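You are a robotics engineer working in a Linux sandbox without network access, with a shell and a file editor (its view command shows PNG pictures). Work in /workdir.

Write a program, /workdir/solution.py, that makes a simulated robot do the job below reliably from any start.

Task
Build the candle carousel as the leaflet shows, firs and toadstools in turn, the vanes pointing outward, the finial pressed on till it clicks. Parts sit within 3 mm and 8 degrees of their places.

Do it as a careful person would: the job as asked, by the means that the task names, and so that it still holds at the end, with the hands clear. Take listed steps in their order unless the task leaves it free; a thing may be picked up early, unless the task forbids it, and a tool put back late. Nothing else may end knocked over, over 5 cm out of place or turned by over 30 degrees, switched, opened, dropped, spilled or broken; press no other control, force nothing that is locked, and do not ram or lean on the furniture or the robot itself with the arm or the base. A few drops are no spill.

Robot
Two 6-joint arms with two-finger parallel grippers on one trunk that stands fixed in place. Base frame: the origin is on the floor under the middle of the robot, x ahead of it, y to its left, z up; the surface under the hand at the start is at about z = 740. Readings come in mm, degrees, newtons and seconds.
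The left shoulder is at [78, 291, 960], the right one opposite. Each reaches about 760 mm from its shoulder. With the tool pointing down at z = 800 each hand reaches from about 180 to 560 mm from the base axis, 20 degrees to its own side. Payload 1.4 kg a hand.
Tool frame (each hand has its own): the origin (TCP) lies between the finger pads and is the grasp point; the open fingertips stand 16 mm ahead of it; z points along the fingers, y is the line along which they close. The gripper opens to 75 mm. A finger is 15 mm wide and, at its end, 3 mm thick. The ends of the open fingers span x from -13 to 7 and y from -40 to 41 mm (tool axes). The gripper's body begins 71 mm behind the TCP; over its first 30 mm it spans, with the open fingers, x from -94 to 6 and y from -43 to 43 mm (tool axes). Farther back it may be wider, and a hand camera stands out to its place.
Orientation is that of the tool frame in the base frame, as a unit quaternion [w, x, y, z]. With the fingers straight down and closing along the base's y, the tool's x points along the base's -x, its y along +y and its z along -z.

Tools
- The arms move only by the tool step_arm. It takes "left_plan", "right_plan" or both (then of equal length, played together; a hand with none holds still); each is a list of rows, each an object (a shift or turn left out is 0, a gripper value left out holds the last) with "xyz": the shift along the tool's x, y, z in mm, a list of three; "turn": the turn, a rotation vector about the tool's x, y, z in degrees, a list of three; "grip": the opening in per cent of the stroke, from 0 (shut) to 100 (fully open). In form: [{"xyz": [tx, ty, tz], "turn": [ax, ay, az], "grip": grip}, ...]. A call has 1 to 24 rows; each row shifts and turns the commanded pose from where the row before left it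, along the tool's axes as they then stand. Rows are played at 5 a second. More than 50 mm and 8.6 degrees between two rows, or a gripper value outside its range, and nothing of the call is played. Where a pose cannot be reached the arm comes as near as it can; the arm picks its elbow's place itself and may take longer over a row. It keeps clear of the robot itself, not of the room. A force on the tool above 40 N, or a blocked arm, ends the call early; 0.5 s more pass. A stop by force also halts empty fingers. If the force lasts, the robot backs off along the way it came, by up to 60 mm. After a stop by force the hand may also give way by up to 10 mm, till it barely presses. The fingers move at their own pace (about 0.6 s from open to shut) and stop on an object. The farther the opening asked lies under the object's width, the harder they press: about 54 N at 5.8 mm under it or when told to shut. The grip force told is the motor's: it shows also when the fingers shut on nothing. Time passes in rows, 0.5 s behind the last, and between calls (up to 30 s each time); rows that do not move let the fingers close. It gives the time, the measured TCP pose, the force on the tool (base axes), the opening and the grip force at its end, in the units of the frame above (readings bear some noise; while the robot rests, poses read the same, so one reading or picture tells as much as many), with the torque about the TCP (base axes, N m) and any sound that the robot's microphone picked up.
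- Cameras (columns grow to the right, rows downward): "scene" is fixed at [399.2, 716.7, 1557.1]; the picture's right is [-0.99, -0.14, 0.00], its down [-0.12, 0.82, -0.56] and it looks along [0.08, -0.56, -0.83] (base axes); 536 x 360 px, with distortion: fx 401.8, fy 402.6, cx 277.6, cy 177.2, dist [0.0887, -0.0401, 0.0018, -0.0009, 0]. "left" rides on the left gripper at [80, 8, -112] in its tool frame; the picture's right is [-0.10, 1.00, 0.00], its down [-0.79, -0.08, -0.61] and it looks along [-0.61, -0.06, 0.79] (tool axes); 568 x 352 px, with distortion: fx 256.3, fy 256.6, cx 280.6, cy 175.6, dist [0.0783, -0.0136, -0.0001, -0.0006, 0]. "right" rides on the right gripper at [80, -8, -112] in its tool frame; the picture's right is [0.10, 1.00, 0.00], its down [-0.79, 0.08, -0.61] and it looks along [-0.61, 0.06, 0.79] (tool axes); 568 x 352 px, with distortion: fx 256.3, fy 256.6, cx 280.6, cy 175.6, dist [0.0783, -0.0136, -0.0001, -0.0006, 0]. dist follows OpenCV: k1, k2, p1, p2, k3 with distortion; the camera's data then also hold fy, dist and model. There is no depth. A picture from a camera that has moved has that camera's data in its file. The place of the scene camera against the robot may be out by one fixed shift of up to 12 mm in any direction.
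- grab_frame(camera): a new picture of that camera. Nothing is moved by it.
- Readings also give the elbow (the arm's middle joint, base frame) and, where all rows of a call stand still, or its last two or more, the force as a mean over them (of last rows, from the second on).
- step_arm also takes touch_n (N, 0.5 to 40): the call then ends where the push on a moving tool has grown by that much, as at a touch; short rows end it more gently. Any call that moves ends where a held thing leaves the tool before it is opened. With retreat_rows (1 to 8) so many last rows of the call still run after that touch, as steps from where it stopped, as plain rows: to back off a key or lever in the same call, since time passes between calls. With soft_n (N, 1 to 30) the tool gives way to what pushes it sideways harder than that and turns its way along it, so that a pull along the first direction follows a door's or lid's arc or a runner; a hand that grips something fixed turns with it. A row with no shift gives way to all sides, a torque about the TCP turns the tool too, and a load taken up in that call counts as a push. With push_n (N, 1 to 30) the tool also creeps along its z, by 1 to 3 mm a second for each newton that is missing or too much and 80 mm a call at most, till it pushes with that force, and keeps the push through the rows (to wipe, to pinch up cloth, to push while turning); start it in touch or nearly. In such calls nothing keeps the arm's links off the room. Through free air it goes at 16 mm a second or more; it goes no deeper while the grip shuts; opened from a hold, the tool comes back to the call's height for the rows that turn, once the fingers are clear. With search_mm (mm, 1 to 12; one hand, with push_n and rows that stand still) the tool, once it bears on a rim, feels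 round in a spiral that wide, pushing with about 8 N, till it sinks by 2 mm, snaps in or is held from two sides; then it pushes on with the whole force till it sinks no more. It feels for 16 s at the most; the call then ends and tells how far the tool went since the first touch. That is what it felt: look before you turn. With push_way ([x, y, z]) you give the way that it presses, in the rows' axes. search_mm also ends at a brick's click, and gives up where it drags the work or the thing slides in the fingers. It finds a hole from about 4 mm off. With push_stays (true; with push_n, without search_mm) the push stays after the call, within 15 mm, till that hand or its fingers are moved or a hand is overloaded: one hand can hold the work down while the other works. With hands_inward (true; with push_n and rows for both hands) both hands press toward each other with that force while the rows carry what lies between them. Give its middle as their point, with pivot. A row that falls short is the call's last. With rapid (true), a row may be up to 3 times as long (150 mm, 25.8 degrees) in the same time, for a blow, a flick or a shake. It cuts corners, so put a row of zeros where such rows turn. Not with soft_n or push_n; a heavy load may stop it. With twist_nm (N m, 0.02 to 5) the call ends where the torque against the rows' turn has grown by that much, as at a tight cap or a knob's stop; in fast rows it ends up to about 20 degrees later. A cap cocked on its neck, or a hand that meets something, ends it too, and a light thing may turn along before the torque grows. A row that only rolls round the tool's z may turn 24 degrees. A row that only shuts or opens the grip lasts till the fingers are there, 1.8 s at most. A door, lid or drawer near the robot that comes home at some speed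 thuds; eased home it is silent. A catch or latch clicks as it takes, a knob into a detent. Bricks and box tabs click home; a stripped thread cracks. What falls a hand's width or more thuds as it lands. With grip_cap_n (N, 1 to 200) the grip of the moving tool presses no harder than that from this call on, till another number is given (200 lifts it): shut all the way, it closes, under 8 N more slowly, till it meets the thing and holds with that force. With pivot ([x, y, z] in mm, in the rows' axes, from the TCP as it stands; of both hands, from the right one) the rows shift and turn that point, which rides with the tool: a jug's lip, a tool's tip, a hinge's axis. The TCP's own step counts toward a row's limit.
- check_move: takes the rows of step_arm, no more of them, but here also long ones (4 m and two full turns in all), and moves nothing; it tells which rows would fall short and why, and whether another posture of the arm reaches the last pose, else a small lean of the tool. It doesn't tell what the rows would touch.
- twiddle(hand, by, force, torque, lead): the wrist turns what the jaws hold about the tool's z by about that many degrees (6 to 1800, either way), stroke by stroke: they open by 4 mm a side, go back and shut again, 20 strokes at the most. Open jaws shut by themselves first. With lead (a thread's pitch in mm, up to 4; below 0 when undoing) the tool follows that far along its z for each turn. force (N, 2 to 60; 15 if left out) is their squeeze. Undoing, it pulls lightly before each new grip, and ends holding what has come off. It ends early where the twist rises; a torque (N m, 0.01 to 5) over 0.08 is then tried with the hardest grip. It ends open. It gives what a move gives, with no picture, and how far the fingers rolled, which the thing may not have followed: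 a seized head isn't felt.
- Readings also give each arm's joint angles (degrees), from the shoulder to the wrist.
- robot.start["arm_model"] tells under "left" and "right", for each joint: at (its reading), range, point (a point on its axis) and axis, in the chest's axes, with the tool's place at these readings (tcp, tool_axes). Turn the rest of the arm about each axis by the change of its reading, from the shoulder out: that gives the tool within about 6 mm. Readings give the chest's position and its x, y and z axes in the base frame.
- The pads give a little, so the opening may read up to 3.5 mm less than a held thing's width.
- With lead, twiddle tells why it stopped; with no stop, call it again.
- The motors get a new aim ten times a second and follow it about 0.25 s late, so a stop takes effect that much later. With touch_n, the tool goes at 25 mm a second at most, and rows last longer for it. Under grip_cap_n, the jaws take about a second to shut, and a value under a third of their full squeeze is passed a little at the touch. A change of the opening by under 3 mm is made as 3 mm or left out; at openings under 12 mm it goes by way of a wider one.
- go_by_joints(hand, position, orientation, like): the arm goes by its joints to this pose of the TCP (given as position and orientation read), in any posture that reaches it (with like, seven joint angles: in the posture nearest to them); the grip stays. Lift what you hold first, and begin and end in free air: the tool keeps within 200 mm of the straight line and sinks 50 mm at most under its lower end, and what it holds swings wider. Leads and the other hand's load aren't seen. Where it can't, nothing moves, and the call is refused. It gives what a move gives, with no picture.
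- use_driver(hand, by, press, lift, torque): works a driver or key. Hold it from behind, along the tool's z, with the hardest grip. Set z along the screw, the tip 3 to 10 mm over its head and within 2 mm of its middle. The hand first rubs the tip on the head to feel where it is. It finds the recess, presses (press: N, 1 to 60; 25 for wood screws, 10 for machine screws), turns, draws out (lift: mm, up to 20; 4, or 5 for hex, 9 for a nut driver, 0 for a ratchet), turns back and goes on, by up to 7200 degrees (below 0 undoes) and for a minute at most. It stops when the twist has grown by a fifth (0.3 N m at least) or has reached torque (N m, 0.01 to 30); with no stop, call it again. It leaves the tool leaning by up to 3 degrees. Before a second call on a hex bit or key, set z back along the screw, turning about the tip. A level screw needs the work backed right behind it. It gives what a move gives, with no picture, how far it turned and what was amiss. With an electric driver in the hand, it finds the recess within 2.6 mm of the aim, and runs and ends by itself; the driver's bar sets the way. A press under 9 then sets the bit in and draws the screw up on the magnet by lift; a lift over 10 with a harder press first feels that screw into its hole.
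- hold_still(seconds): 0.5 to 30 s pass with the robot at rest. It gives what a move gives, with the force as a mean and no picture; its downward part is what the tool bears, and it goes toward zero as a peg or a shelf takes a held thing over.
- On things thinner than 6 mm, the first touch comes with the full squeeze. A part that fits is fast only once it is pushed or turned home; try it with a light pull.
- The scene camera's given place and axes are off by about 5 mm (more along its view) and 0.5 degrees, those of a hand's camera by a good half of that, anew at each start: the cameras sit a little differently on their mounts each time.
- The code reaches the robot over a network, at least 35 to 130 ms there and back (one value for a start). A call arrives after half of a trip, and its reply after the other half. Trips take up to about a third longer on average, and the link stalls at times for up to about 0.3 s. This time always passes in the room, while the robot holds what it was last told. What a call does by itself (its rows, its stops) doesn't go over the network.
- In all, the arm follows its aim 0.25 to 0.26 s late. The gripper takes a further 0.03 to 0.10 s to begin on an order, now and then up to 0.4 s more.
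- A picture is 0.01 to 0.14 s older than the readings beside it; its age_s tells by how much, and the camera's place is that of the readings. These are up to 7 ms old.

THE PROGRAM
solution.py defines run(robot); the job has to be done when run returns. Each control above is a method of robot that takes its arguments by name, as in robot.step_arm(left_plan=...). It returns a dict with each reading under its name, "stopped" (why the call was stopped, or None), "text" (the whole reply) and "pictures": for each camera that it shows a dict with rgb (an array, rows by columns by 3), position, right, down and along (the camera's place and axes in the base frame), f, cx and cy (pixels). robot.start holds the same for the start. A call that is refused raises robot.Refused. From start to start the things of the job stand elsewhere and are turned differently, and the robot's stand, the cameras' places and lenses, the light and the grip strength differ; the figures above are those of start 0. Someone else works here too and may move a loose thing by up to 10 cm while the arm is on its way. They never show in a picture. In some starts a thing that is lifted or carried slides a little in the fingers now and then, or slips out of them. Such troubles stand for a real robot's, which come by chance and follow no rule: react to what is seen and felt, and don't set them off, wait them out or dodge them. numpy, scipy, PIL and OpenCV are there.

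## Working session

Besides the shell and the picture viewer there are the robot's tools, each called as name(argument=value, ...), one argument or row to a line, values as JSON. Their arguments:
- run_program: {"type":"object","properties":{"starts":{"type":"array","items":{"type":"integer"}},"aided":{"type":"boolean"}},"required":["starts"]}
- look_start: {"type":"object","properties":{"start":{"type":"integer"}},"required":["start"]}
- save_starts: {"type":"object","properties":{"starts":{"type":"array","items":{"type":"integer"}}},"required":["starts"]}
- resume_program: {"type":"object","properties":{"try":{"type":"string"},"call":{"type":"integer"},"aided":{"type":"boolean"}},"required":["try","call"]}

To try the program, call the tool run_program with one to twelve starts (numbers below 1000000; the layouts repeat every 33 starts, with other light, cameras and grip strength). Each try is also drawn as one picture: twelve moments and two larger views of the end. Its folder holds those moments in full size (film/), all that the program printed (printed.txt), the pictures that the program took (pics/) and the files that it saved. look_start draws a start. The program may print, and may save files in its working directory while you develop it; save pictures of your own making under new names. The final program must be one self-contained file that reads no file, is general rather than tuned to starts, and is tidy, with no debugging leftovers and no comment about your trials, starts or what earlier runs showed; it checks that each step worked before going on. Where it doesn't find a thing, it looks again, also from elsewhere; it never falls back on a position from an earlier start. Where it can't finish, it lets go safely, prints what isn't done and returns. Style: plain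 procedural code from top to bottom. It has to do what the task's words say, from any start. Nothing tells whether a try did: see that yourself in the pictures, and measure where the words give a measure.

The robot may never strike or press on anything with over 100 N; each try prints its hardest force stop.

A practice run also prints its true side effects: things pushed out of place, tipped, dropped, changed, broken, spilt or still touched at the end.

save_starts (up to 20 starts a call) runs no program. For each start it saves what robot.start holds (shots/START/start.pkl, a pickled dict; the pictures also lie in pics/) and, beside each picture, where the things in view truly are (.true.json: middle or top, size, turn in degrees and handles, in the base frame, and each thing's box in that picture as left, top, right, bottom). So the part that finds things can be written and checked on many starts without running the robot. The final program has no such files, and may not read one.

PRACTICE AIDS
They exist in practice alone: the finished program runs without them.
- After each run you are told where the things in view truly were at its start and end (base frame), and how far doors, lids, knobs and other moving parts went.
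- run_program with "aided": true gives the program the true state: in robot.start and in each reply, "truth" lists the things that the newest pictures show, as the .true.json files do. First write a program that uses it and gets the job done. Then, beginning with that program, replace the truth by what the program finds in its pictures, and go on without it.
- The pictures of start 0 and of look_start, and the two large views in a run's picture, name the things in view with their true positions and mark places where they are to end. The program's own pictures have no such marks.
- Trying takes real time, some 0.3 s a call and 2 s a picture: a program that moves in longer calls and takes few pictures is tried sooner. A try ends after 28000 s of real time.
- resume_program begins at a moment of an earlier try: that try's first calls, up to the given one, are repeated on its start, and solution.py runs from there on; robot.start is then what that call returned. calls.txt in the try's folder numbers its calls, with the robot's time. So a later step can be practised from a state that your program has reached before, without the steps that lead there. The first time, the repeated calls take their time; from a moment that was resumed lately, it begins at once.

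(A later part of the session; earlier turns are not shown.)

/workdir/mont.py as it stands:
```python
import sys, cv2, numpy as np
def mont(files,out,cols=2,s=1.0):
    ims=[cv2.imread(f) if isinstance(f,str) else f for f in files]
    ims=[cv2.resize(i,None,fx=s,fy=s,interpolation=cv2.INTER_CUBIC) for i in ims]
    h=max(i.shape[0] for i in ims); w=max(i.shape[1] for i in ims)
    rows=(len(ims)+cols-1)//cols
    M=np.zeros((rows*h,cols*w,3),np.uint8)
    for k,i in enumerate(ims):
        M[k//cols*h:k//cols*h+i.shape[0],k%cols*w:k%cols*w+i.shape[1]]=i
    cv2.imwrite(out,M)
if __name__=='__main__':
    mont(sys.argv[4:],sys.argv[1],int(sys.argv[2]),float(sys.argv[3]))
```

View /workdir/runs/018_start34/film.png

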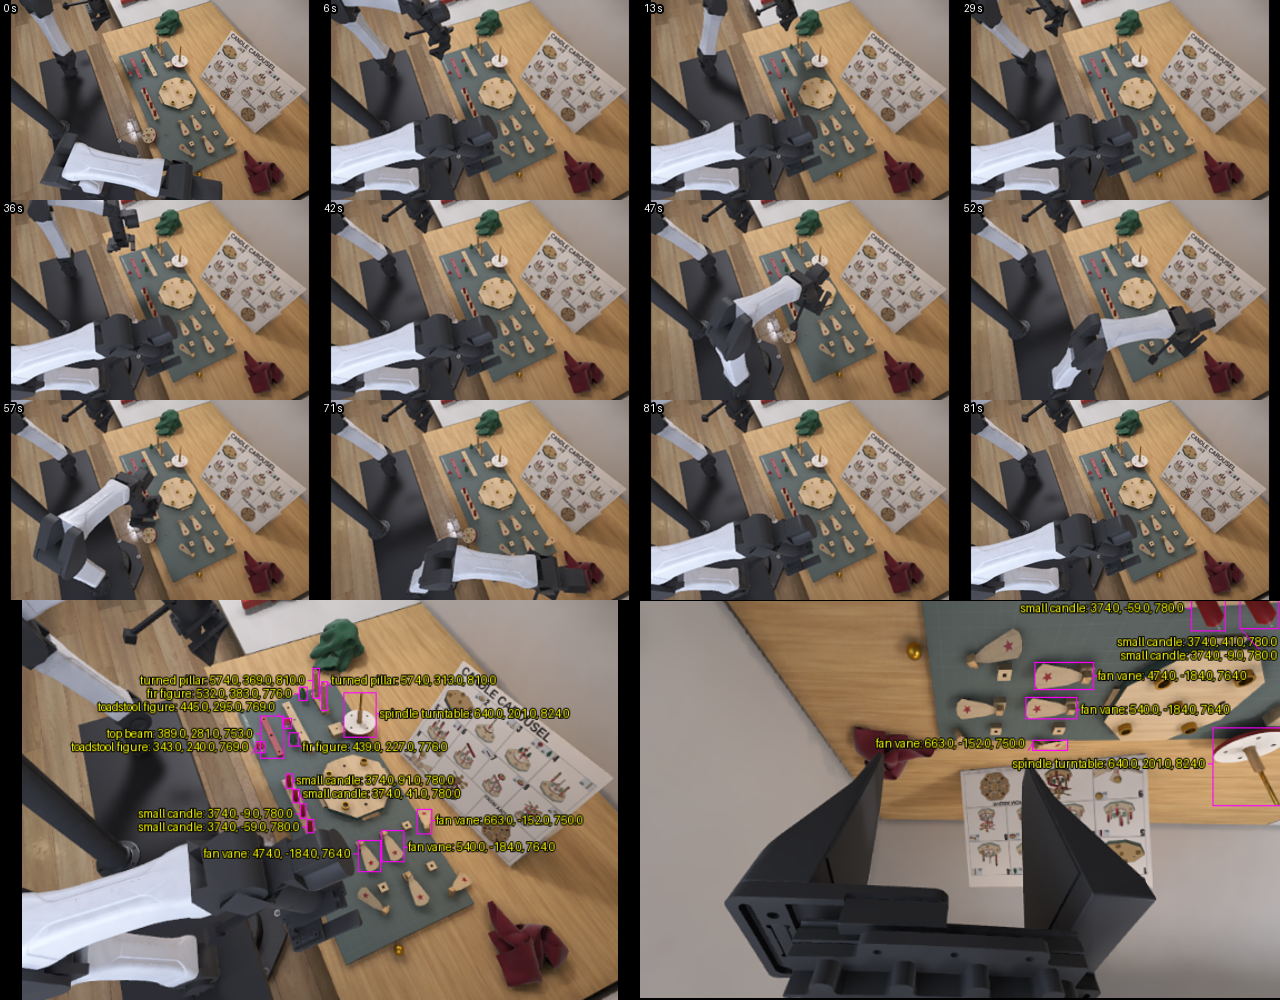

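```bash
cd /workdir; ls; wc -l src/*.py exp.py dev.py td.py; cat build.sh
```

```text
__pycache__
ba.py
ba27.pkl
build.sh
cal27.pkl
cal27.py
cams10.pkl
cams27.pkl
cams27b.pkl
ck16.pkl
crop.py
dev.py
ds
ds.py
ex.py
exp.py
geo.json
geo0.json
kin.py
lg.py
lib.py
ll.sh
mk.py
mont.py
old
pics
runs
shots
solution.py
src
start0
t.py
td.py
tr.py
tr2.py
v
vis.py
  219 src/a_base.py
  115 src/b_models.py
  184 src/c_vision.py
  107 src/d_arm.py
  183 src/e_move.py
  209 src/f_look.py
  259 src/g_find.py
  104 src/h_plan.py
  116 exp.py
  106 dev.py
   18 td.py
 1620 total
#!/bin/bash
cat /workdir/src/[a-z]_*.py > /workdir/lib.py
```

```bash
cd /workdir; cat src/a_base.py src/b_models.py
```

```text
"""Builds the candle carousel with two arms and their hand cameras.

All poses are 4 x 4 matrices in the kit's frame: its origin is on the mat under the middle of the carousel's base,
x points away from the robot and z up. Lengths are in mm and angles in degrees.
"""
from types import SimpleNamespace as Bag

import cv2
import numpy as np
from scipy.spatial import ConvexHull, cKDTree
from scipy.spatial.transform import Rotation

X, Y, UP = np.eye(3)
RANDOM = np.random.default_rng(0)


# ---------------------------------------------------------------- poses

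def norm(v):
    return np.linalg.norm(v, axis=-1)


def unit(v):
    v = np.asarray(v, float)
    return v / np.maximum(norm(v), 1e-12)[..., None]


def angle(a, b):
    return np.degrees(np.arccos(np.clip((unit(a) * unit(b)).sum(-1), -1, 1)))


def frame(shift=(0, 0, 0), R=np.eye(3)):
    T = np.zeros(np.broadcast_shapes(np.shape(shift)[:-1], np.shape(R)[:-2]) + (4, 4))
    T[..., :3, :3], T[..., :3, 3], T[..., 3, 3] = R, shift, 1
    return T


def turn(vector):
    """The pure rotation about a rotation vector."""
    vector = np.array(vector, float)
    R = Rotation.from_rotvec(vector.reshape(-1, 3), degrees=True).as_matrix()
    return frame(R=R.reshape(vector.shape + (3,)))


def spin(degrees, axis=UP):
    return turn(np.multiply.outer(degrees, axis))


def turn_vector(T):
    return Rotation.from_matrix(T[..., :3, :3].reshape(-1, 3, 3)).as_rotvec(degrees=True).reshape(T.shape[:-2] + (3,))


def inv(T):
    R = np.swapaxes(T[..., :3, :3], -1, -2)
    return frame(-(R @ T[..., :3, 3:])[..., 0], R)


def apply(T, points):
    points = np.asarray(points, float)
    if points.ndim == 1:
        return T[..., :3, :3] @ points + T[..., :3, 3]
    return points @ np.swapaxes(T[..., :3, :3], -1, -2) + T[..., None, :3, 3]


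def nudged(T, step, pivot=(0, 0, 0)):
    """The pose shifted and turned by a six-vector in the outer axes, about one of its own points."""
    centre = apply(T, pivot)
    return frame(centre + step[..., :3]) @ turn(step[..., 3:]) @ frame(-centre) @ T


def offset(T, goal, pivot=(0, 0, 0)):
    """The six-vector that nudges a pose onto a goal."""
    return np.concatenate([apply(goal, pivot) - apply(T, pivot), turn_vector(goal @ inv(T))], -1)


def grid(*values):
    """All combinations of the values, one array for each."""
    return [a.ravel() for a in np.meshgrid(*values, indexing='ij')]


# ---------------------------------------------------------------- shapes
# A shape has convex solids, for hiding and collisions, and samples of its edges, for matching with pictures.
# An edge sample is a row: point, tangent, the normals of the faces to its left and right, their materials,
# whether it shows from the front too, and its length.

WOOD, MAT, RED, GREEN, WHITE, GOLD, DARK, ANY = range(8)


def ring(radius, count, z=0, phase=0):
    a = np.radians(phase) + np.arange(count) * 2 * np.pi / count
    return np.c_[radius * np.cos(a), radius * np.sin(a), np.full(count, float(z))]


def rectangle(length, width):
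    return np.array([(-length, -width), (length, -width), (length, width), (-length, width)]) / 2


def pieces_along(length, step):
    return max(1, int(round(length / step)))


def edge(a, b, normals, materials, shows, step):
    count = pieces_along(norm(b - a), step)
    rest = np.r_[unit(b - a), np.ravel(normals), materials, shows, norm(b - a) / count]
    return np.c_[a + np.outer((np.arange(count) + 0.5) / count, b - a), np.tile(rest, (count, 1))]


def piece(edges=(), solids=()):
    return Bag(edges=np.concatenate([np.zeros((0, 16)), *edges]), solids=list(solids))


def lathe(profile, materials, step=1.5):
    """A turned body. The profile runs upward as (radius, height); materials has one entry for each band."""
    profile = np.array([(0, profile[0][1]), *profile, (0, profile[-1][1])], float)
    materials = np.broadcast_to(materials, len(profile) - 1)
    along = unit(np.diff(profile, axis=0))
    edges, solids = [], []

    def normals(band, count, phase=0):
        return ring(along[band, 1], count, -along[band, 0], phase)

    for k, ((r0, z0), (r1, z1)) in enumerate(zip(profile, profile[1:])):
        if k and r0:
            count = max(16, pieces_along(2 * np.pi * r0, step))
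            shows = along[k] @ along[k - 1] < 0.75 or materials[k] != materials[k - 1]
            rest = np.tile([materials[k], materials[k - 1], shows, 2 * np.pi * r0 / count], (count, 1))
            edges.append(np.c_[ring(r0, count, z0), ring(1, count, 0, 90), normals(k, count), normals(k - 1, count), rest])
        if z1 > z0:
            length = np.hypot(r1 - r0, z1 - z0)
            count = pieces_along(length, step)
            rest = np.c_[ring(along[k, 0], 40, along[k, 1]), normals(k, 40, -4.5), normals(k, 40, 4.5),
                         np.tile([materials[k], materials[k], 0, length / count], (40, 1))]
            for share in (np.arange(count) + 0.5) / count:
                edges.append(np.c_[ring(r0 + share * (r1 - r0), 40, z0 + share * (z1 - z0)), rest])
            sides = 12 if max(r0, r1) < 20 else 24
            solids.append(np.r_[ring(r0, sides, z0), ring(r1, sides, z1)])
    return piece(edges, solids)


def prism(outline, z0, z1, top=WOOD, side=WOOD, step=2.0):
    """An upright prism over a convex outline that runs anticlockwise."""
    low, high = (np.c_[np.asarray(outline)[:, :2], np.full(len(outline), z)] for z in (z0, z1))
    out = np.cross(unit(low - np.roll(low, 1, 0)), UP)
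    edges = []
    for k in range(len(low)):
        edges += [edge(high[k - 1], high[k], (UP, out[k]), (top, side), 1, step),
                  edge(low[k - 1], low[k], (out[k], -UP), (side, top), 1, step),
                  edge(low[k - 1], high[k - 1], (out[k - 1], out[k]), (side, side), out[k - 1] @ out[k] < 0.6, step)]
    return piece(edges, [np.r_[low, high]])


def loft(sections, material, step=1.5):
    """A body through convex cross-sections that run anticlockwise as seen from the last one."""
    here = np.array(sections, float)
    ahead = np.roll(here, -1, 1)
    sides = unit(np.cross(ahead[1:] - here[:-1], here[1:] - ahead[:-1]))
    end = np.broadcast_to(unit(np.cross(here[0, 1] - here[0, 0], here[0, 2] - here[0, 1])), sides[:1].shape)
    faces = np.concatenate([-end, sides, end])
    edges = []
    for i, k in np.ndindex(here.shape[:2]):
        edges.append(edge(here[i, k], ahead[i, k], (faces[i + 1, k], faces[i, k]), (material, material), 0, step))
        if i:
            edges.append(edge(here[i - 1, k], here[i, k], (faces[i, k - 1], faces[i, k]), (material, material), 0, step))
    return piece(edges, [np.r_[a, b] for a, b in zip(here, here[1:])])


def patch(outline, z, inside, outside, facing=1):
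    """A hole or a print in a level face that looks up (1) or down (-1)."""
    corners = np.c_[np.asarray(outline)[::facing, :2], np.full(len(outline), z)]
    return piece([edge(corners[k - 1], corners[k], [facing * UP] * 2, (inside, outside), 1, 1.2)
                  for k in range(len(corners))])


def hole(diameter, z, outside=WOOD, facing=1):
    return patch(ring(diameter / 2 / np.cos(np.pi / 16), 16), z, DARK, outside, facing)


def placed(body, T):
    edges = body.edges.copy()
    edges[:, :3] = apply(T, edges[:, :3])
    edges[:, 3:12] = (edges[:, 3:12].reshape(-1, 3, 3) @ T[:3, :3].T).reshape(-1, 9)
    return Bag(edges=edges, solids=[apply(T, solid) for solid in body.solids])


def at(x, y, z=0):
    return frame((x, y, z))


def block(xs, ys, zs):
    return np.transpose(grid(xs, ys, zs)).astype(float)


def skin(solids, step=2.5):
    """Points about so far apart on the surface of solids."""
    faces = np.concatenate([solid[ConvexHull(solid).simplices] for solid in solids])
    area = norm(np.cross(faces[:, 1] - faces[:, 0], faces[:, 2] - faces[:, 0])) / 2
    faces = np.repeat(faces, np.ceil(4 * area / step ** 2).astype(int), axis=0)
    points = np.r_[np.concatenate(solids), np.einsum('nk,nkj->nj', RANDOM.dirichlet([1, 1, 1], len(faces)), faces)]
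    return points[np.unique(np.round(points / step), axis=0, return_index=True)[1]]


def shape(*pieces, flat=()):
    """Joins pieces into one shape; those under flat add their edges only."""
    solids = [solid for p in pieces for solid in p.solids]
    hulls = [np.unique(ConvexHull(solid).equations.round(4), axis=0) for solid in solids]
    most = max(map(len, hulls))
    middles = np.array([(solid.min(0) + solid.max(0)) / 2 for solid in solids])
    corners = np.concatenate(solids)
    centre = (corners.min(0) + corners.max(0)) / 2
    return Bag(edges=np.concatenate([p.edges for p in (*pieces, *flat)]), solids=solids, skin=skin(solids),
               planes=np.array([hull[np.arange(most) % len(hull)] for hull in hulls]), middles=middles,
               radii=np.array([norm(solid - middle).max() for solid, middle in zip(solids, middles)]),
               corners=corners[ConvexHull(corners).vertices], middle=centre, radius=norm(corners - centre).max())


def gap_to(body, points):
    """About how far the nearest of the points is outside a shape."""
    points = points[norm(points - body.middle) < body.radius + 10]
    return (body.planes[..., :3] @ points.T + body.planes[..., 3:]).max(1).min(initial=10)


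# ---------------------------------------------------------------- the kit, its parts and the grippers

TABLE_Z = -9.0
MAT_X, MAT_Y = (-213.3, 115.6), (-399.6, 399.6)
BASE_TOP = 17.7
CUPS = ring(76.15, 4, 0, 45)
PILLAR_HOLES = [at(0, -68), at(0, 68)]
FIGURE_RACK = [at(-63.3, y) for y in (184, 238, 292, 346)]
VANE_BLOCKS = [at(x, y) for x in (-63.3, 2.7, 68.7) for y in (-165.2, -285.2)]
CANDLE_RACK = [at(-163.3, y) for y in (-75, -25, 25, 75)]
PILLAR_RACK = [at(36.7, y, 1) for y in (297, 353)]
SPINDLE_BLOCK = at(36.7, 200)


def kit_shape():
    cup = [lathe([(10.35, BASE_TOP), (10.35, 29.7)], GOLD), hole(13.9, 29.7, GOLD)]
    vane_block = [prism(rectangle(20, 20), 0, 14), patch(rectangle(6.1, 6.1), 14, DARK, WOOD)]
    return shape(
        prism(ring(95.3 / np.cos(np.pi / 8), 8, 0, 22.5), 0, BASE_TOP, WOOD, ANY),
        lathe([(7.8, BASE_TOP), (7.8, 29.6)], GOLD), hole(5.4, 29.6, GOLD),
        *[placed(p, frame(place)) for p in cup for place in CUPS],
        *[placed(hole(7.6, BASE_TOP), T) for T in PILLAR_HOLES],
        *[placed(prism(rectangle(10, 50), 0, 5), spin(a) @ at(101, 0)) for a in (0, 90, 180, 270)],
        placed(prism(rectangle(24.2, 210), 0, 10), at(-63.3, 265)), *[placed(hole(6.1, 10), T) for T in FIGURE_RACK],
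        placed(prism(rectangle(40, 40), 0, 20), SPINDLE_BLOCK), placed(hole(6.3, 20), SPINDLE_BLOCK),
        placed(prism(rectangle(28, 200), 0, 10), at(-163.3, 0)),
        placed(prism(rectangle(26.2, 90), 0, 14), at(36.7, 325)),
        *[placed(p, T) for p in vane_block for T in VANE_BLOCKS],
        flat=[prism(block(MAT_X, MAT_Y, 0)[[0, 2, 3, 1]], TABLE_Z, 0, MAT, ANY, step=6)])


def turntable_shape():
    profile = [(1.3, 0), (2.87, 2), (2.87, 26), (48, 26), (48, 33.8), (8.8, 33.8), (6.9, 40),
               (6.9, 80.2), (4.4, 85), (2.87, 85), (2.87, 148), (1.3, 150)]
    return shape(lathe(profile, [GOLD] * 3 + [RED, RED, WHITE] + [WOOD] * 4 + [GOLD] * 3),
                 *[placed(hole(5.6, 33.8, WHITE), frame(place)) for place in ring(33, 4)])


def fir_shape():
    profile = [(2, 0), (2.66, 1), (2.66, 7.5), (5.8, 7.5), (5.8, 18.1), (12.2, 18.1), (6.9, 30.2), (10.2, 30.2),
               (5, 41.2), (7.7, 41.2), (0.4, 54.4)]
    return shape(lathe(profile, [ANY] * 5 + [GREEN] * 7))


def toadstool_shape():
    profile = [(2, 0), (2.66, 1), (2.66, 7.4), (7, 7.4), (6.9, 27.5), (12.4, 27.5), (12.4, 30.2), (11.4, 32),
               (9.3, 36), (5.3, 38.8), (0.5, 40)]
    return shape(lathe(profile, [ANY] * 3 + [WHITE] * 2 + [RED] * 7))


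def pillar_shape():
    return shape(lathe([(2.5, 0), (3.4, 1), (3.4, 13), (8.5, 13), (8.5, 24.6), (5.6, 31), (7.3, 45), (7.55, 60),
                        (7.3, 77), (5.5, 92), (7.95, 98.2), (7.95, 107.7), (2.88, 107.7), (2.88, 118.8),
                        (2.2, 119.8)], WOOD))


def candle_shape():
    return shape(lathe([(5.9, 0), (6.9, 1.5), (6.9, 56), (1.1, 64)], RED))


def beam_shape():
    half = np.array([(78, -9), (81, -6), (81, 6), (78, 9)])
    holes = [placed(hole(diameter, z, RED, facing), at(x, 0))
             for x, diameter in ((-68, 6.25), (0, 7.2), (68, 6.25)) for z, facing in ((9, 1), (0, -1))]
    return shape(prism(np.r_[half, -half], 0, 9, RED, RED), *holes)


def hub_shape():
    profile = [(7, 0), (7, 12), (37, 12), (37, 24), (7, 24), (5, 40), (2.6, 40), (2.6, 47), (1.9, 48)]
    socket = patch(rectangle(6.16, 6.16), 24, DARK, WOOD)
    return shape(lathe(profile, [WOOD, WOOD, RED, RED] + [WOOD] * 6),
                 *[placed(socket, spin(a) @ at(28, 0)) for a in range(0, 360, 60)])


BLADE = at(0, 0, 20) @ spin(25, X)


def vane_shape():
    half = np.array([(5.8, -4.3), (24.2, -11.1), (66, -18.1), (73.1, -11.1)])
    blade = prism(np.r_[half, [(75.1, 0)], half[::-1] * (1, -1)], -1, 1, WOOD, ANY)
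    star = ring(8.6, 10, 0, 90) * np.tile([1, 0.42], 5)[:, None] + 56 * X
    return shape(prism(rectangle(5.5, 5.5), 0, 13.4, step=1), prism(rectangle(11.6, 11.6), 13.4, 27, step=1),
                 *[placed(p, BLADE) for p in (blade, patch(star, 1, RED, WOOD), patch(star, -1, RED, WOOD, -1))])


def finial_shape():
    a = np.radians(np.arange(-80, 81, 10))
    return shape(lathe(np.c_[11 * np.cos(a), 11 + 11 * np.sin(a)], GOLD))


def finger_shape(side):
    """One finger in the tool's frame with the gripper shut."""
    sections = [[(far, side * inner, z), (7.8, side * inner, z), (7.8, side * outer, z),
                 (far, side * (inner + 2.5), z)][::side]
                for z, far, inner, outer in ((-55.5, -78.8, 1.9, 24.3), (-36, -51.3, 2.7, 16.5),
                                             (-12.9, -29.4, 0.7, 6.8), (13.6, -4.6, -0.45, 2.15))]
    return shape(loft(sections, DARK), piece(solids=[block((-97, 8), (0, side * 28), (-72, -55))]))


def palm_shape():
    """The gripper's body, the wrist and the camera on its stalk, in the tool's frame."""
    wrist = np.r_[ring(36, 8, -200), ring(36, 8, -100)] - 44 * X
    return shape(piece(solids=[block((-97, 8), (-52, 52), (-101, -65)), wrist, block((-20, 80), (-16, 16), (-136, -116)),
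                               block((72, 104), (-24, 24), (-138, -106))]))


KIT = kit_shape()
SHAPES = dict(turntable=turntable_shape(), fir=fir_shape(), toadstool=toadstool_shape(), pillar=pillar_shape(),
              candle=candle_shape(), beam=beam_shape(), hub=hub_shape(), vane=vane_shape(), finial=finial_shape())
COUNTS = dict(turntable=1, fir=2, toadstool=2, pillar=2, candle=4, beam=1, hub=1, vane=6, finial=1)
FINGERS = {side: finger_shape(side) for side in (-1, 1)}
PALM = palm_shape()
STAND = shape(piece(solids=[block((-90, 163), (-420, 420), (800, 858))]))
```

```bash
cd /workdir; cat src/c_vision.py src/d_arm.py
```

```text
# ---------------------------------------------------------------- matching shapes with pictures
# A node is a pose relative to its parent (or to the kit), with or without a shape.

def node(T, parent=None, shape=None, **more):
    return Bag(T=np.array(T, float), parent=parent, shape=shape, **more)


def world(n):
    return n.T if n.parent is None else world(n.parent) @ n.T


def set_world(n, T):
    n.T = T if n.parent is None else inv(world(n.parent)) @ T


def lineage(n):
    return [] if n is None else [id(n)] + lineage(n.parent)


def project(view, points):
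    """Pixels of points that are given in the camera's frame."""
    xy = np.clip(points[..., :2] / np.maximum(points[..., 2:], 1), -1.6, 1.6)
    x, y = xy[..., 0], xy[..., 1]
    k1, k2, p1, p2 = view.distortion[:4]
    r = np.minimum(x * x + y * y, 2.6)
    gain = 1 + k1 * r + k2 * r * r
    return np.stack([x * gain + 2 * p1 * x * y + p2 * (r + 2 * x * x),
                     y * gain + p1 * (r + 2 * y * y) + 2 * p2 * x * y], -1) * view.focal + view.centre


def pixels(view, points):
    return project(view, apply(inv(world(view.camera)), points))


def in_picture(view, uv, margin=4):
    return ((uv > margin) & (uv < view.size - 1 - margin)).all(-1)


def rays(view, uv):
    matrix = np.r_[np.c_[np.diag(view.focal), view.centre], [UP]]
    xy = cv2.undistortPoints(np.array(uv, float).reshape(-1, 1, 2), matrix, view.distortion)[:, 0]
    return unit(np.c_[xy, np.ones(len(xy))]) @ world(view.camera)[:3, :3].T


def eye(view):
    return world(view.camera)[:3, 3]


def sample(image, uv):
    return cv2.remap(image, uv.astype(np.float32), None, cv2.INTER_LINEAR, borderMode=cv2.BORDER_REPLICATE)


def hidden(origin, points, body, grow):
    """Which of the points a body, grown by so much, hides from the origin."""
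    back = inv(world(body))
    origin = apply(back, origin)
    ways = apply(back, points) - origin
    lengths, ways = norm(ways), unit(ways)
    middles, radii = body.shape.middles - origin, body.shape.radii + grow
    along = ways @ middles.T
    ray, solid = np.nonzero(((middles ** 2).sum(1) - along ** 2 < radii ** 2) & (along - radii < lengths[:, None]))
    planes = body.shape.planes[solid]
    slope = np.einsum('nfj,nj->nf', planes[..., :3], ways[ray])
    meet = (grow - planes[..., :3] @ origin - planes[..., 3]) / np.where(abs(slope) < 1e-9, 1e-9, slope)
    enter, leave = np.where(slope < 0, meet, 0).max(1), np.where(slope < 0, 1e9, meet).min(1)
    result = np.zeros(len(points), bool)
    result[ray[(enter > 0) & (enter < leave) & (enter < lengths[ray] - 0.2 - 4 * max(grow, 0))]] = True
    return result


def in_sight(origin, points, bodies, own=None):
    seen = np.ones(len(points), bool)
    ways = unit(points - origin)
    for body in bodies:
        middle = apply(world(body), body.shape.middle) - origin
        near = seen & (middle @ middle - (ways @ middle) ** 2 < (body.shape.radius + 3) ** 2)
        if near.any():
            seen[near] = ~hidden(origin, points[near], body, -0.15 if body is own else getattr(body, 'doubt', 0.3))
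    return seen


def contour(view, body, scene, spacing=2.0):
    """The visible edge samples of a body in a view, about so many pixels apart."""
    edges = body.shape.edges
    to_camera = inv(world(view.camera)) @ world(body)
    to_eye = unit(inv(to_camera)[:3, 3] - edges[:, :3])
    left, right = (to_eye * edges[:, 6:9]).sum(1), (to_eye * edges[:, 9:12]).sum(1)
    index = np.nonzero(((left > 0) != (right > 0)) | ((edges[:, 14] > 0) & (left > 0.12) & (right > 0.12)))[0]
    points = apply(to_camera, edges[index, :3])
    uv = project(view, points)
    tangent = 5 * (project(view, points + 0.2 * edges[index, 3:6] @ to_camera[:3, :3].T) - uv)
    usable = (points[:, 2] > 15) & in_picture(view, uv)
    run = np.cumsum(np.minimum(norm(tangent) * edges[index, 15] * usable, spacing)) / spacing
    usable &= np.diff(np.floor(np.r_[0, run + 1e-6])) > 0
    usable[usable] = in_sight(eye(view), apply(world(body), edges[index[usable], :3]), [*view.blockers, *scene], body)
    index, tangent = index[usable], unit(tangent[usable])
    return Bag(view=view, body=body, index=index, points=edges[index, :3], uv=uv[usable],
               normal=np.c_[-tangent[:, 1], tangent[:, 0]],
               left=np.where(left[index] > 0, edges[index, 12], ANY).astype(int),
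               right=np.where(right[index] > 0, edges[index, 13], ANY).astype(int))


def nearby_edges(line, reach):
    """The likeliest picture edges across each sample of a contour: offsets in pixels, and scores from 0 to 1."""
    view, normal = line.view, line.normal[:, None]
    steps = np.arange(-reach - 2, reach + 2.01, 0.5)
    across = line.uv[:, None] + normal * steps[:, None]
    colours = sum(sample(view.image, across + k * normal[..., ::-1] * (1, -1)) for k in (-1, 0, 1)) / 3
    change = colours[:, 5:-3] - colours[:, 3:-5]
    grey = change.mean(2)
    slope = np.sqrt(grey ** 2 + 3 * ((change - grey[..., None]) ** 2).sum(2))
    before, here, after = slope[:, :-2], slope[:, 1:-1], slope[:, 2:]
    contrast = here / (0.06 * colours[:, 5:-5].mean(2) + 3)
    scores = np.where((here >= before) & (here > after), contrast ** 2 / (1 + contrast ** 2), 0)
    if view.likeness is not None:
        for material, side in ((line.left, -1), (line.right, 1)):
            u, v = np.clip(np.round(across[:, 5:-5] + side * 1.8 * normal).astype(int), 0, view.size - 1).T
            scores = scores * (0.3 + 0.7 / 255 * view.likeness[material, v, u].T)
    offsets = steps[5:-5] + 0.25 * (before - after) / np.minimum(before - 2 * here + after, -1e-6)
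    best = np.argsort(-scores, axis=1)[:, :4]
    return np.take_along_axis(offsets, best, 1), np.take_along_axis(scores, best, 1)


def spread(shift, tilt, T=np.eye(4)):
    """The covariance of a pose that is known within so many mm and degrees along the axes of T."""
    axes = np.kron(np.eye(2), T[:3, :3])
    return axes @ np.diag(np.r_[shift * np.ones(3), tilt * np.ones(3)] ** 2) @ axes.T


def loose(n, covariance, pivot=(0, 0, 0)):
    """Lets a fit move a node from where it is now."""
    return Bag(node=n, weight=np.linalg.inv(covariance), pivot=pivot, prior=n.T.copy())


def fit(pairs, unknowns, scene, widths=(4, 2, 1.2), noise=1.5):
    """Moves the loose nodes until the edges of the (view, body) pairs lie on those of the pictures.

    The widths say how many pixels off the edges may be in each round. Returns the contours, each with how well
    its samples match, and the weight matrix of the result.
    """
    slots = {id(u.node): slice(6 * k, 6 * k + 6) for k, u in enumerate(unknowns)}
    size = 6 * len(unknowns)
    for width in widths:
        lines = [contour(view, body, scene, 2 if width < 2.5 else 3) for view, body in pairs]
        lines = [line for line in lines if len(line.uv) > 2]
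        for line in lines:
            line.offsets, line.scores = nearby_edges(line, int(np.ceil(2 * width + 1)))
        for sigma in width * np.array([1, 1, 0.8, 0.65]):
            weight, pull = np.zeros((size, size)), np.zeros(size)
            pivots = {id(u.node): apply(world(u.node), u.pivot) for u in unknowns}
            for u in unknowns:
                slot = slots[id(u.node)]
                weight[slot, slot] = u.weight
                pull[slot] = u.weight @ offset(world(u.node), world(node(u.prior, u.node.parent)), u.pivot)
            for line in lines:
                camera, places = world(line.view.camera), apply(world(line.body), line.points)
                seen = apply(inv(camera), places)
                misses = line.offsets - ((project(line.view, seen) - line.uv) * line.normal).sum(1)[:, None]
                odds = line.scores * np.exp(-0.5 * (misses / sigma) ** 2)
                line.match = odds.max(1)
                odds /= odds.sum(1, keepdims=True) + 0.15
                line.trust = odds.sum(1) / (noise * max(1, 0.7 * sigma)) ** 2
                line.miss = (odds * misses).sum(1) / (odds.sum(1) + 1e-9)
                gain = line.normal * line.view.focal / seen[:, 2:]
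                line.way = np.c_[gain, -(gain * seen[:, :2]).sum(1) / seen[:, 2]] @ camera[:3, :3].T
                line.slopes = np.zeros((len(places), size))
                moving = lineage(line.body)
                for key in (set(moving) ^ set(lineage(line.view.camera))) & set(slots):
                    slope = np.c_[line.way, np.radians(np.cross(places - pivots[key], line.way))]
                    line.slopes[:, slots[key]] = slope if key in moving else -slope
                weight += line.slopes.T * line.trust @ line.slopes
                pull += line.slopes.T * line.trust @ line.miss
            step = np.linalg.solve(weight, pull) if size else pull
            for u in sorted(unknowns, key=lambda u: -len(lineage(u.node))):
                set_world(u.node, nudged(world(u.node), step[slots[id(u.node)]], u.pivot))
    return lines, weight


def agreement(lines, body=None):
    """How well the contours (of one body) match their pictures, from 0 to 1, and how many samples say so."""
    match = np.concatenate([[]] + [line.match for line in lines if body is None or line.body is body])
    return match.sum() / max(len(match), 1), len(match)


# ---------------------------------------------------------------- the arms
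# Joints are counted from the pose with the upper arm upright and the rest pointing straight ahead.

JOINT_LIMITS = np.array([(-115, 115), (-75, 110), (-60, 79), (-83, 83), (-72, 72), (-112, 112)])
UPPER_ARM, FOREARM, WRIST_LINK = 264.0, np.array([245.0, 0, 60]), 74.0
FLANGE = at(166.3, 0, -44) @ spin(90, Y)


def links(q):
    """The frames of the shoulder, the elbow, the forearm's end, the wrist and the tool on the arm's foot."""
    shoulder = spin(q[..., 0]) @ at(20, 0) @ spin(q[..., 1], Y)
    elbow = shoulder @ at(0, 0, UPPER_ARM) @ spin(q[..., 2], Y)
    end = elbow @ frame(FOREARM) @ spin(q[..., 3], Y)
    wrist = end @ at(WRIST_LINK, 0) @ spin(q[..., 4])
    return shoulder, elbow, end, wrist, wrist @ spin(q[..., 5], X) @ FLANGE


def solve_joints(tool):
    """The joint angles for poses of the tool on the arm's foot; NaN where the arm is too short."""
    wrist = tool @ inv(FLANGE)
    x, y, z = np.moveaxis(wrist[..., :3, 3], -1, 0)
    heading = np.arctan2(y, x)
    R = spin(-np.degrees(heading)) @ wrist
    slope = np.arctan2(-R[..., 2, 0], R[..., 0, 0])
    out, up = np.hypot(x, y) - 20 - WRIST_LINK * np.cos(slope), z + WRIST_LINK * np.sin(slope)
    length = norm(FOREARM)
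    with np.errstate(invalid='ignore'):
        bend = np.arccos((out ** 2 + up ** 2 - UPPER_ARM ** 2 - length ** 2) / (2 * UPPER_ARM * length))
    lean = np.arctan2(out, up) - np.arctan2(length * np.sin(bend), UPPER_ARM + length * np.cos(bend))
    elbow = bend - np.arctan2(FOREARM[0], FOREARM[2])
    return np.degrees(np.stack([heading, lean, elbow, slope - lean - elbow, np.arcsin(np.clip(R[..., 1, 0], -1, 1)),
                                np.arctan2(-R[..., 1, 2], R[..., 1, 1])], -1))


def joint_room(q):
    """How many degrees the tightest joint has left; below zero where the pose is out of reach."""
    return np.nan_to_num(np.minimum(q - JOINT_LIMITS[:, 0], JOINT_LIMITS[:, 1] - q).min(-1), nan=-99)


def read_pose(reply, name):
    w, x, y, z = reply[name + '_orientation']
    return frame(reply[name + '_position'], Rotation.from_quat([x, y, z, w]).as_matrix())


def new_hand(start, name, side):
    """All that is known about one arm.

    q and aim are its read and its commanded joints; origin is its foot in the kit's frame; errors are the offsets
    of its joints and of that origin, learned from the sightings of the kit; fix is what the last sighting left over.
    """
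    picture = start['pictures'][name]
    axes = Rotation.from_matrix(np.transpose([picture['right'], picture['down'], picture['along']])).as_matrix()
    foot = frame(np.add(start['chest position'], (60, 300 * side, 0)))
    q = solve_joints(inv(foot) @ read_pose(start, name))
    return Bag(name=name, side=side, foot=foot, q=q, aim=q.copy(), gap=start[name + '_finger_gap'], held=None,
               mount=inv(read_pose(start, name)) @ frame(picture['position'], axes), origin=at(-480, -70, -749) @ foot,
               errors=np.zeros(12), doubt=np.diag(ERROR_SPREAD ** 2), sightings=[], fix=np.eye(4),
               greys=[np.array([-0.015, 0.035, -0.02])])


# ---------------------------------------------------------------- where the hands truly are

ERROR_SPREAD = np.array([3, 3, 3, 3, 3, 3, 60, 60, 15, 0.4, 0.4, 5])
UNEXPLAINED = np.diag([1.0] * 3 + [0.22] * 3) ** 2


def modelled_pose(hand, q, errors):
    return nudged(hand.origin, errors[..., 6:]) @ links(q + errors[..., :6])[-1]


def tool_pose(hand, q=None):
    return modelled_pose(hand, hand.q if q is None else q, hand.errors) @ hand.fix


def joints_for(hand, tool):
    return solve_joints(inv(nudged(hand.origin, hand.errors[6:])) @ tool @ inv(hand.fix)) - hand.errors[:6]


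def error_slopes(hand, q):
    """The modelled poses for rows of joints, and how they change with each of the arm's errors."""
    poses = modelled_pose(hand, q[:, None], hand.errors + 0.01 * np.eye(13, 12, -1))
    return poses[:, 0], np.swapaxes(offset(poses[:, :1], poses[:, 1:]), 1, 2) / 0.01


def learn_errors(hand, tool, weight):
    """Adds a sighting of the tool's true pose and fits the arm's errors to all sightings."""
    hand.sightings.append((hand.q, tool, weight @ np.linalg.inv(np.eye(6) + UNEXPLAINED @ weight)))
    q, tools, weights = map(np.array, zip(*hand.sightings))
    for _ in range(3):
        poses, slopes = error_slopes(hand, q)
        misses = offset(poses, tools)
        trust = weights / (1 + np.einsum('ni,nij,nj->n', misses, weights, misses) / 200)[:, None, None]
        hand.doubt = np.linalg.inv(np.einsum('nia,nij,njb->ab', slopes, trust, slopes) + np.diag(ERROR_SPREAD ** -2.0))
        hand.errors = hand.errors + hand.doubt @ (np.einsum('nia,nij,nj->a', slopes, trust, misses)
                                                  - hand.errors / ERROR_SPREAD ** 2)
    hand.fix = inv(modelled_pose(hand, hand.q, hand.errors)) @ tool


def other(job, hand):
    return next(h for h in job.hands if h is not hand)


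def gripper_nodes(hand, tool, doubt):
    fingers = [node(at(0, side * hand.gap / 2), tool, FINGERS[side], doubt=doubt) for side in (-1, 1)]
    return [*fingers, node(np.eye(4), tool, PALM, doubt=doubt)]
```

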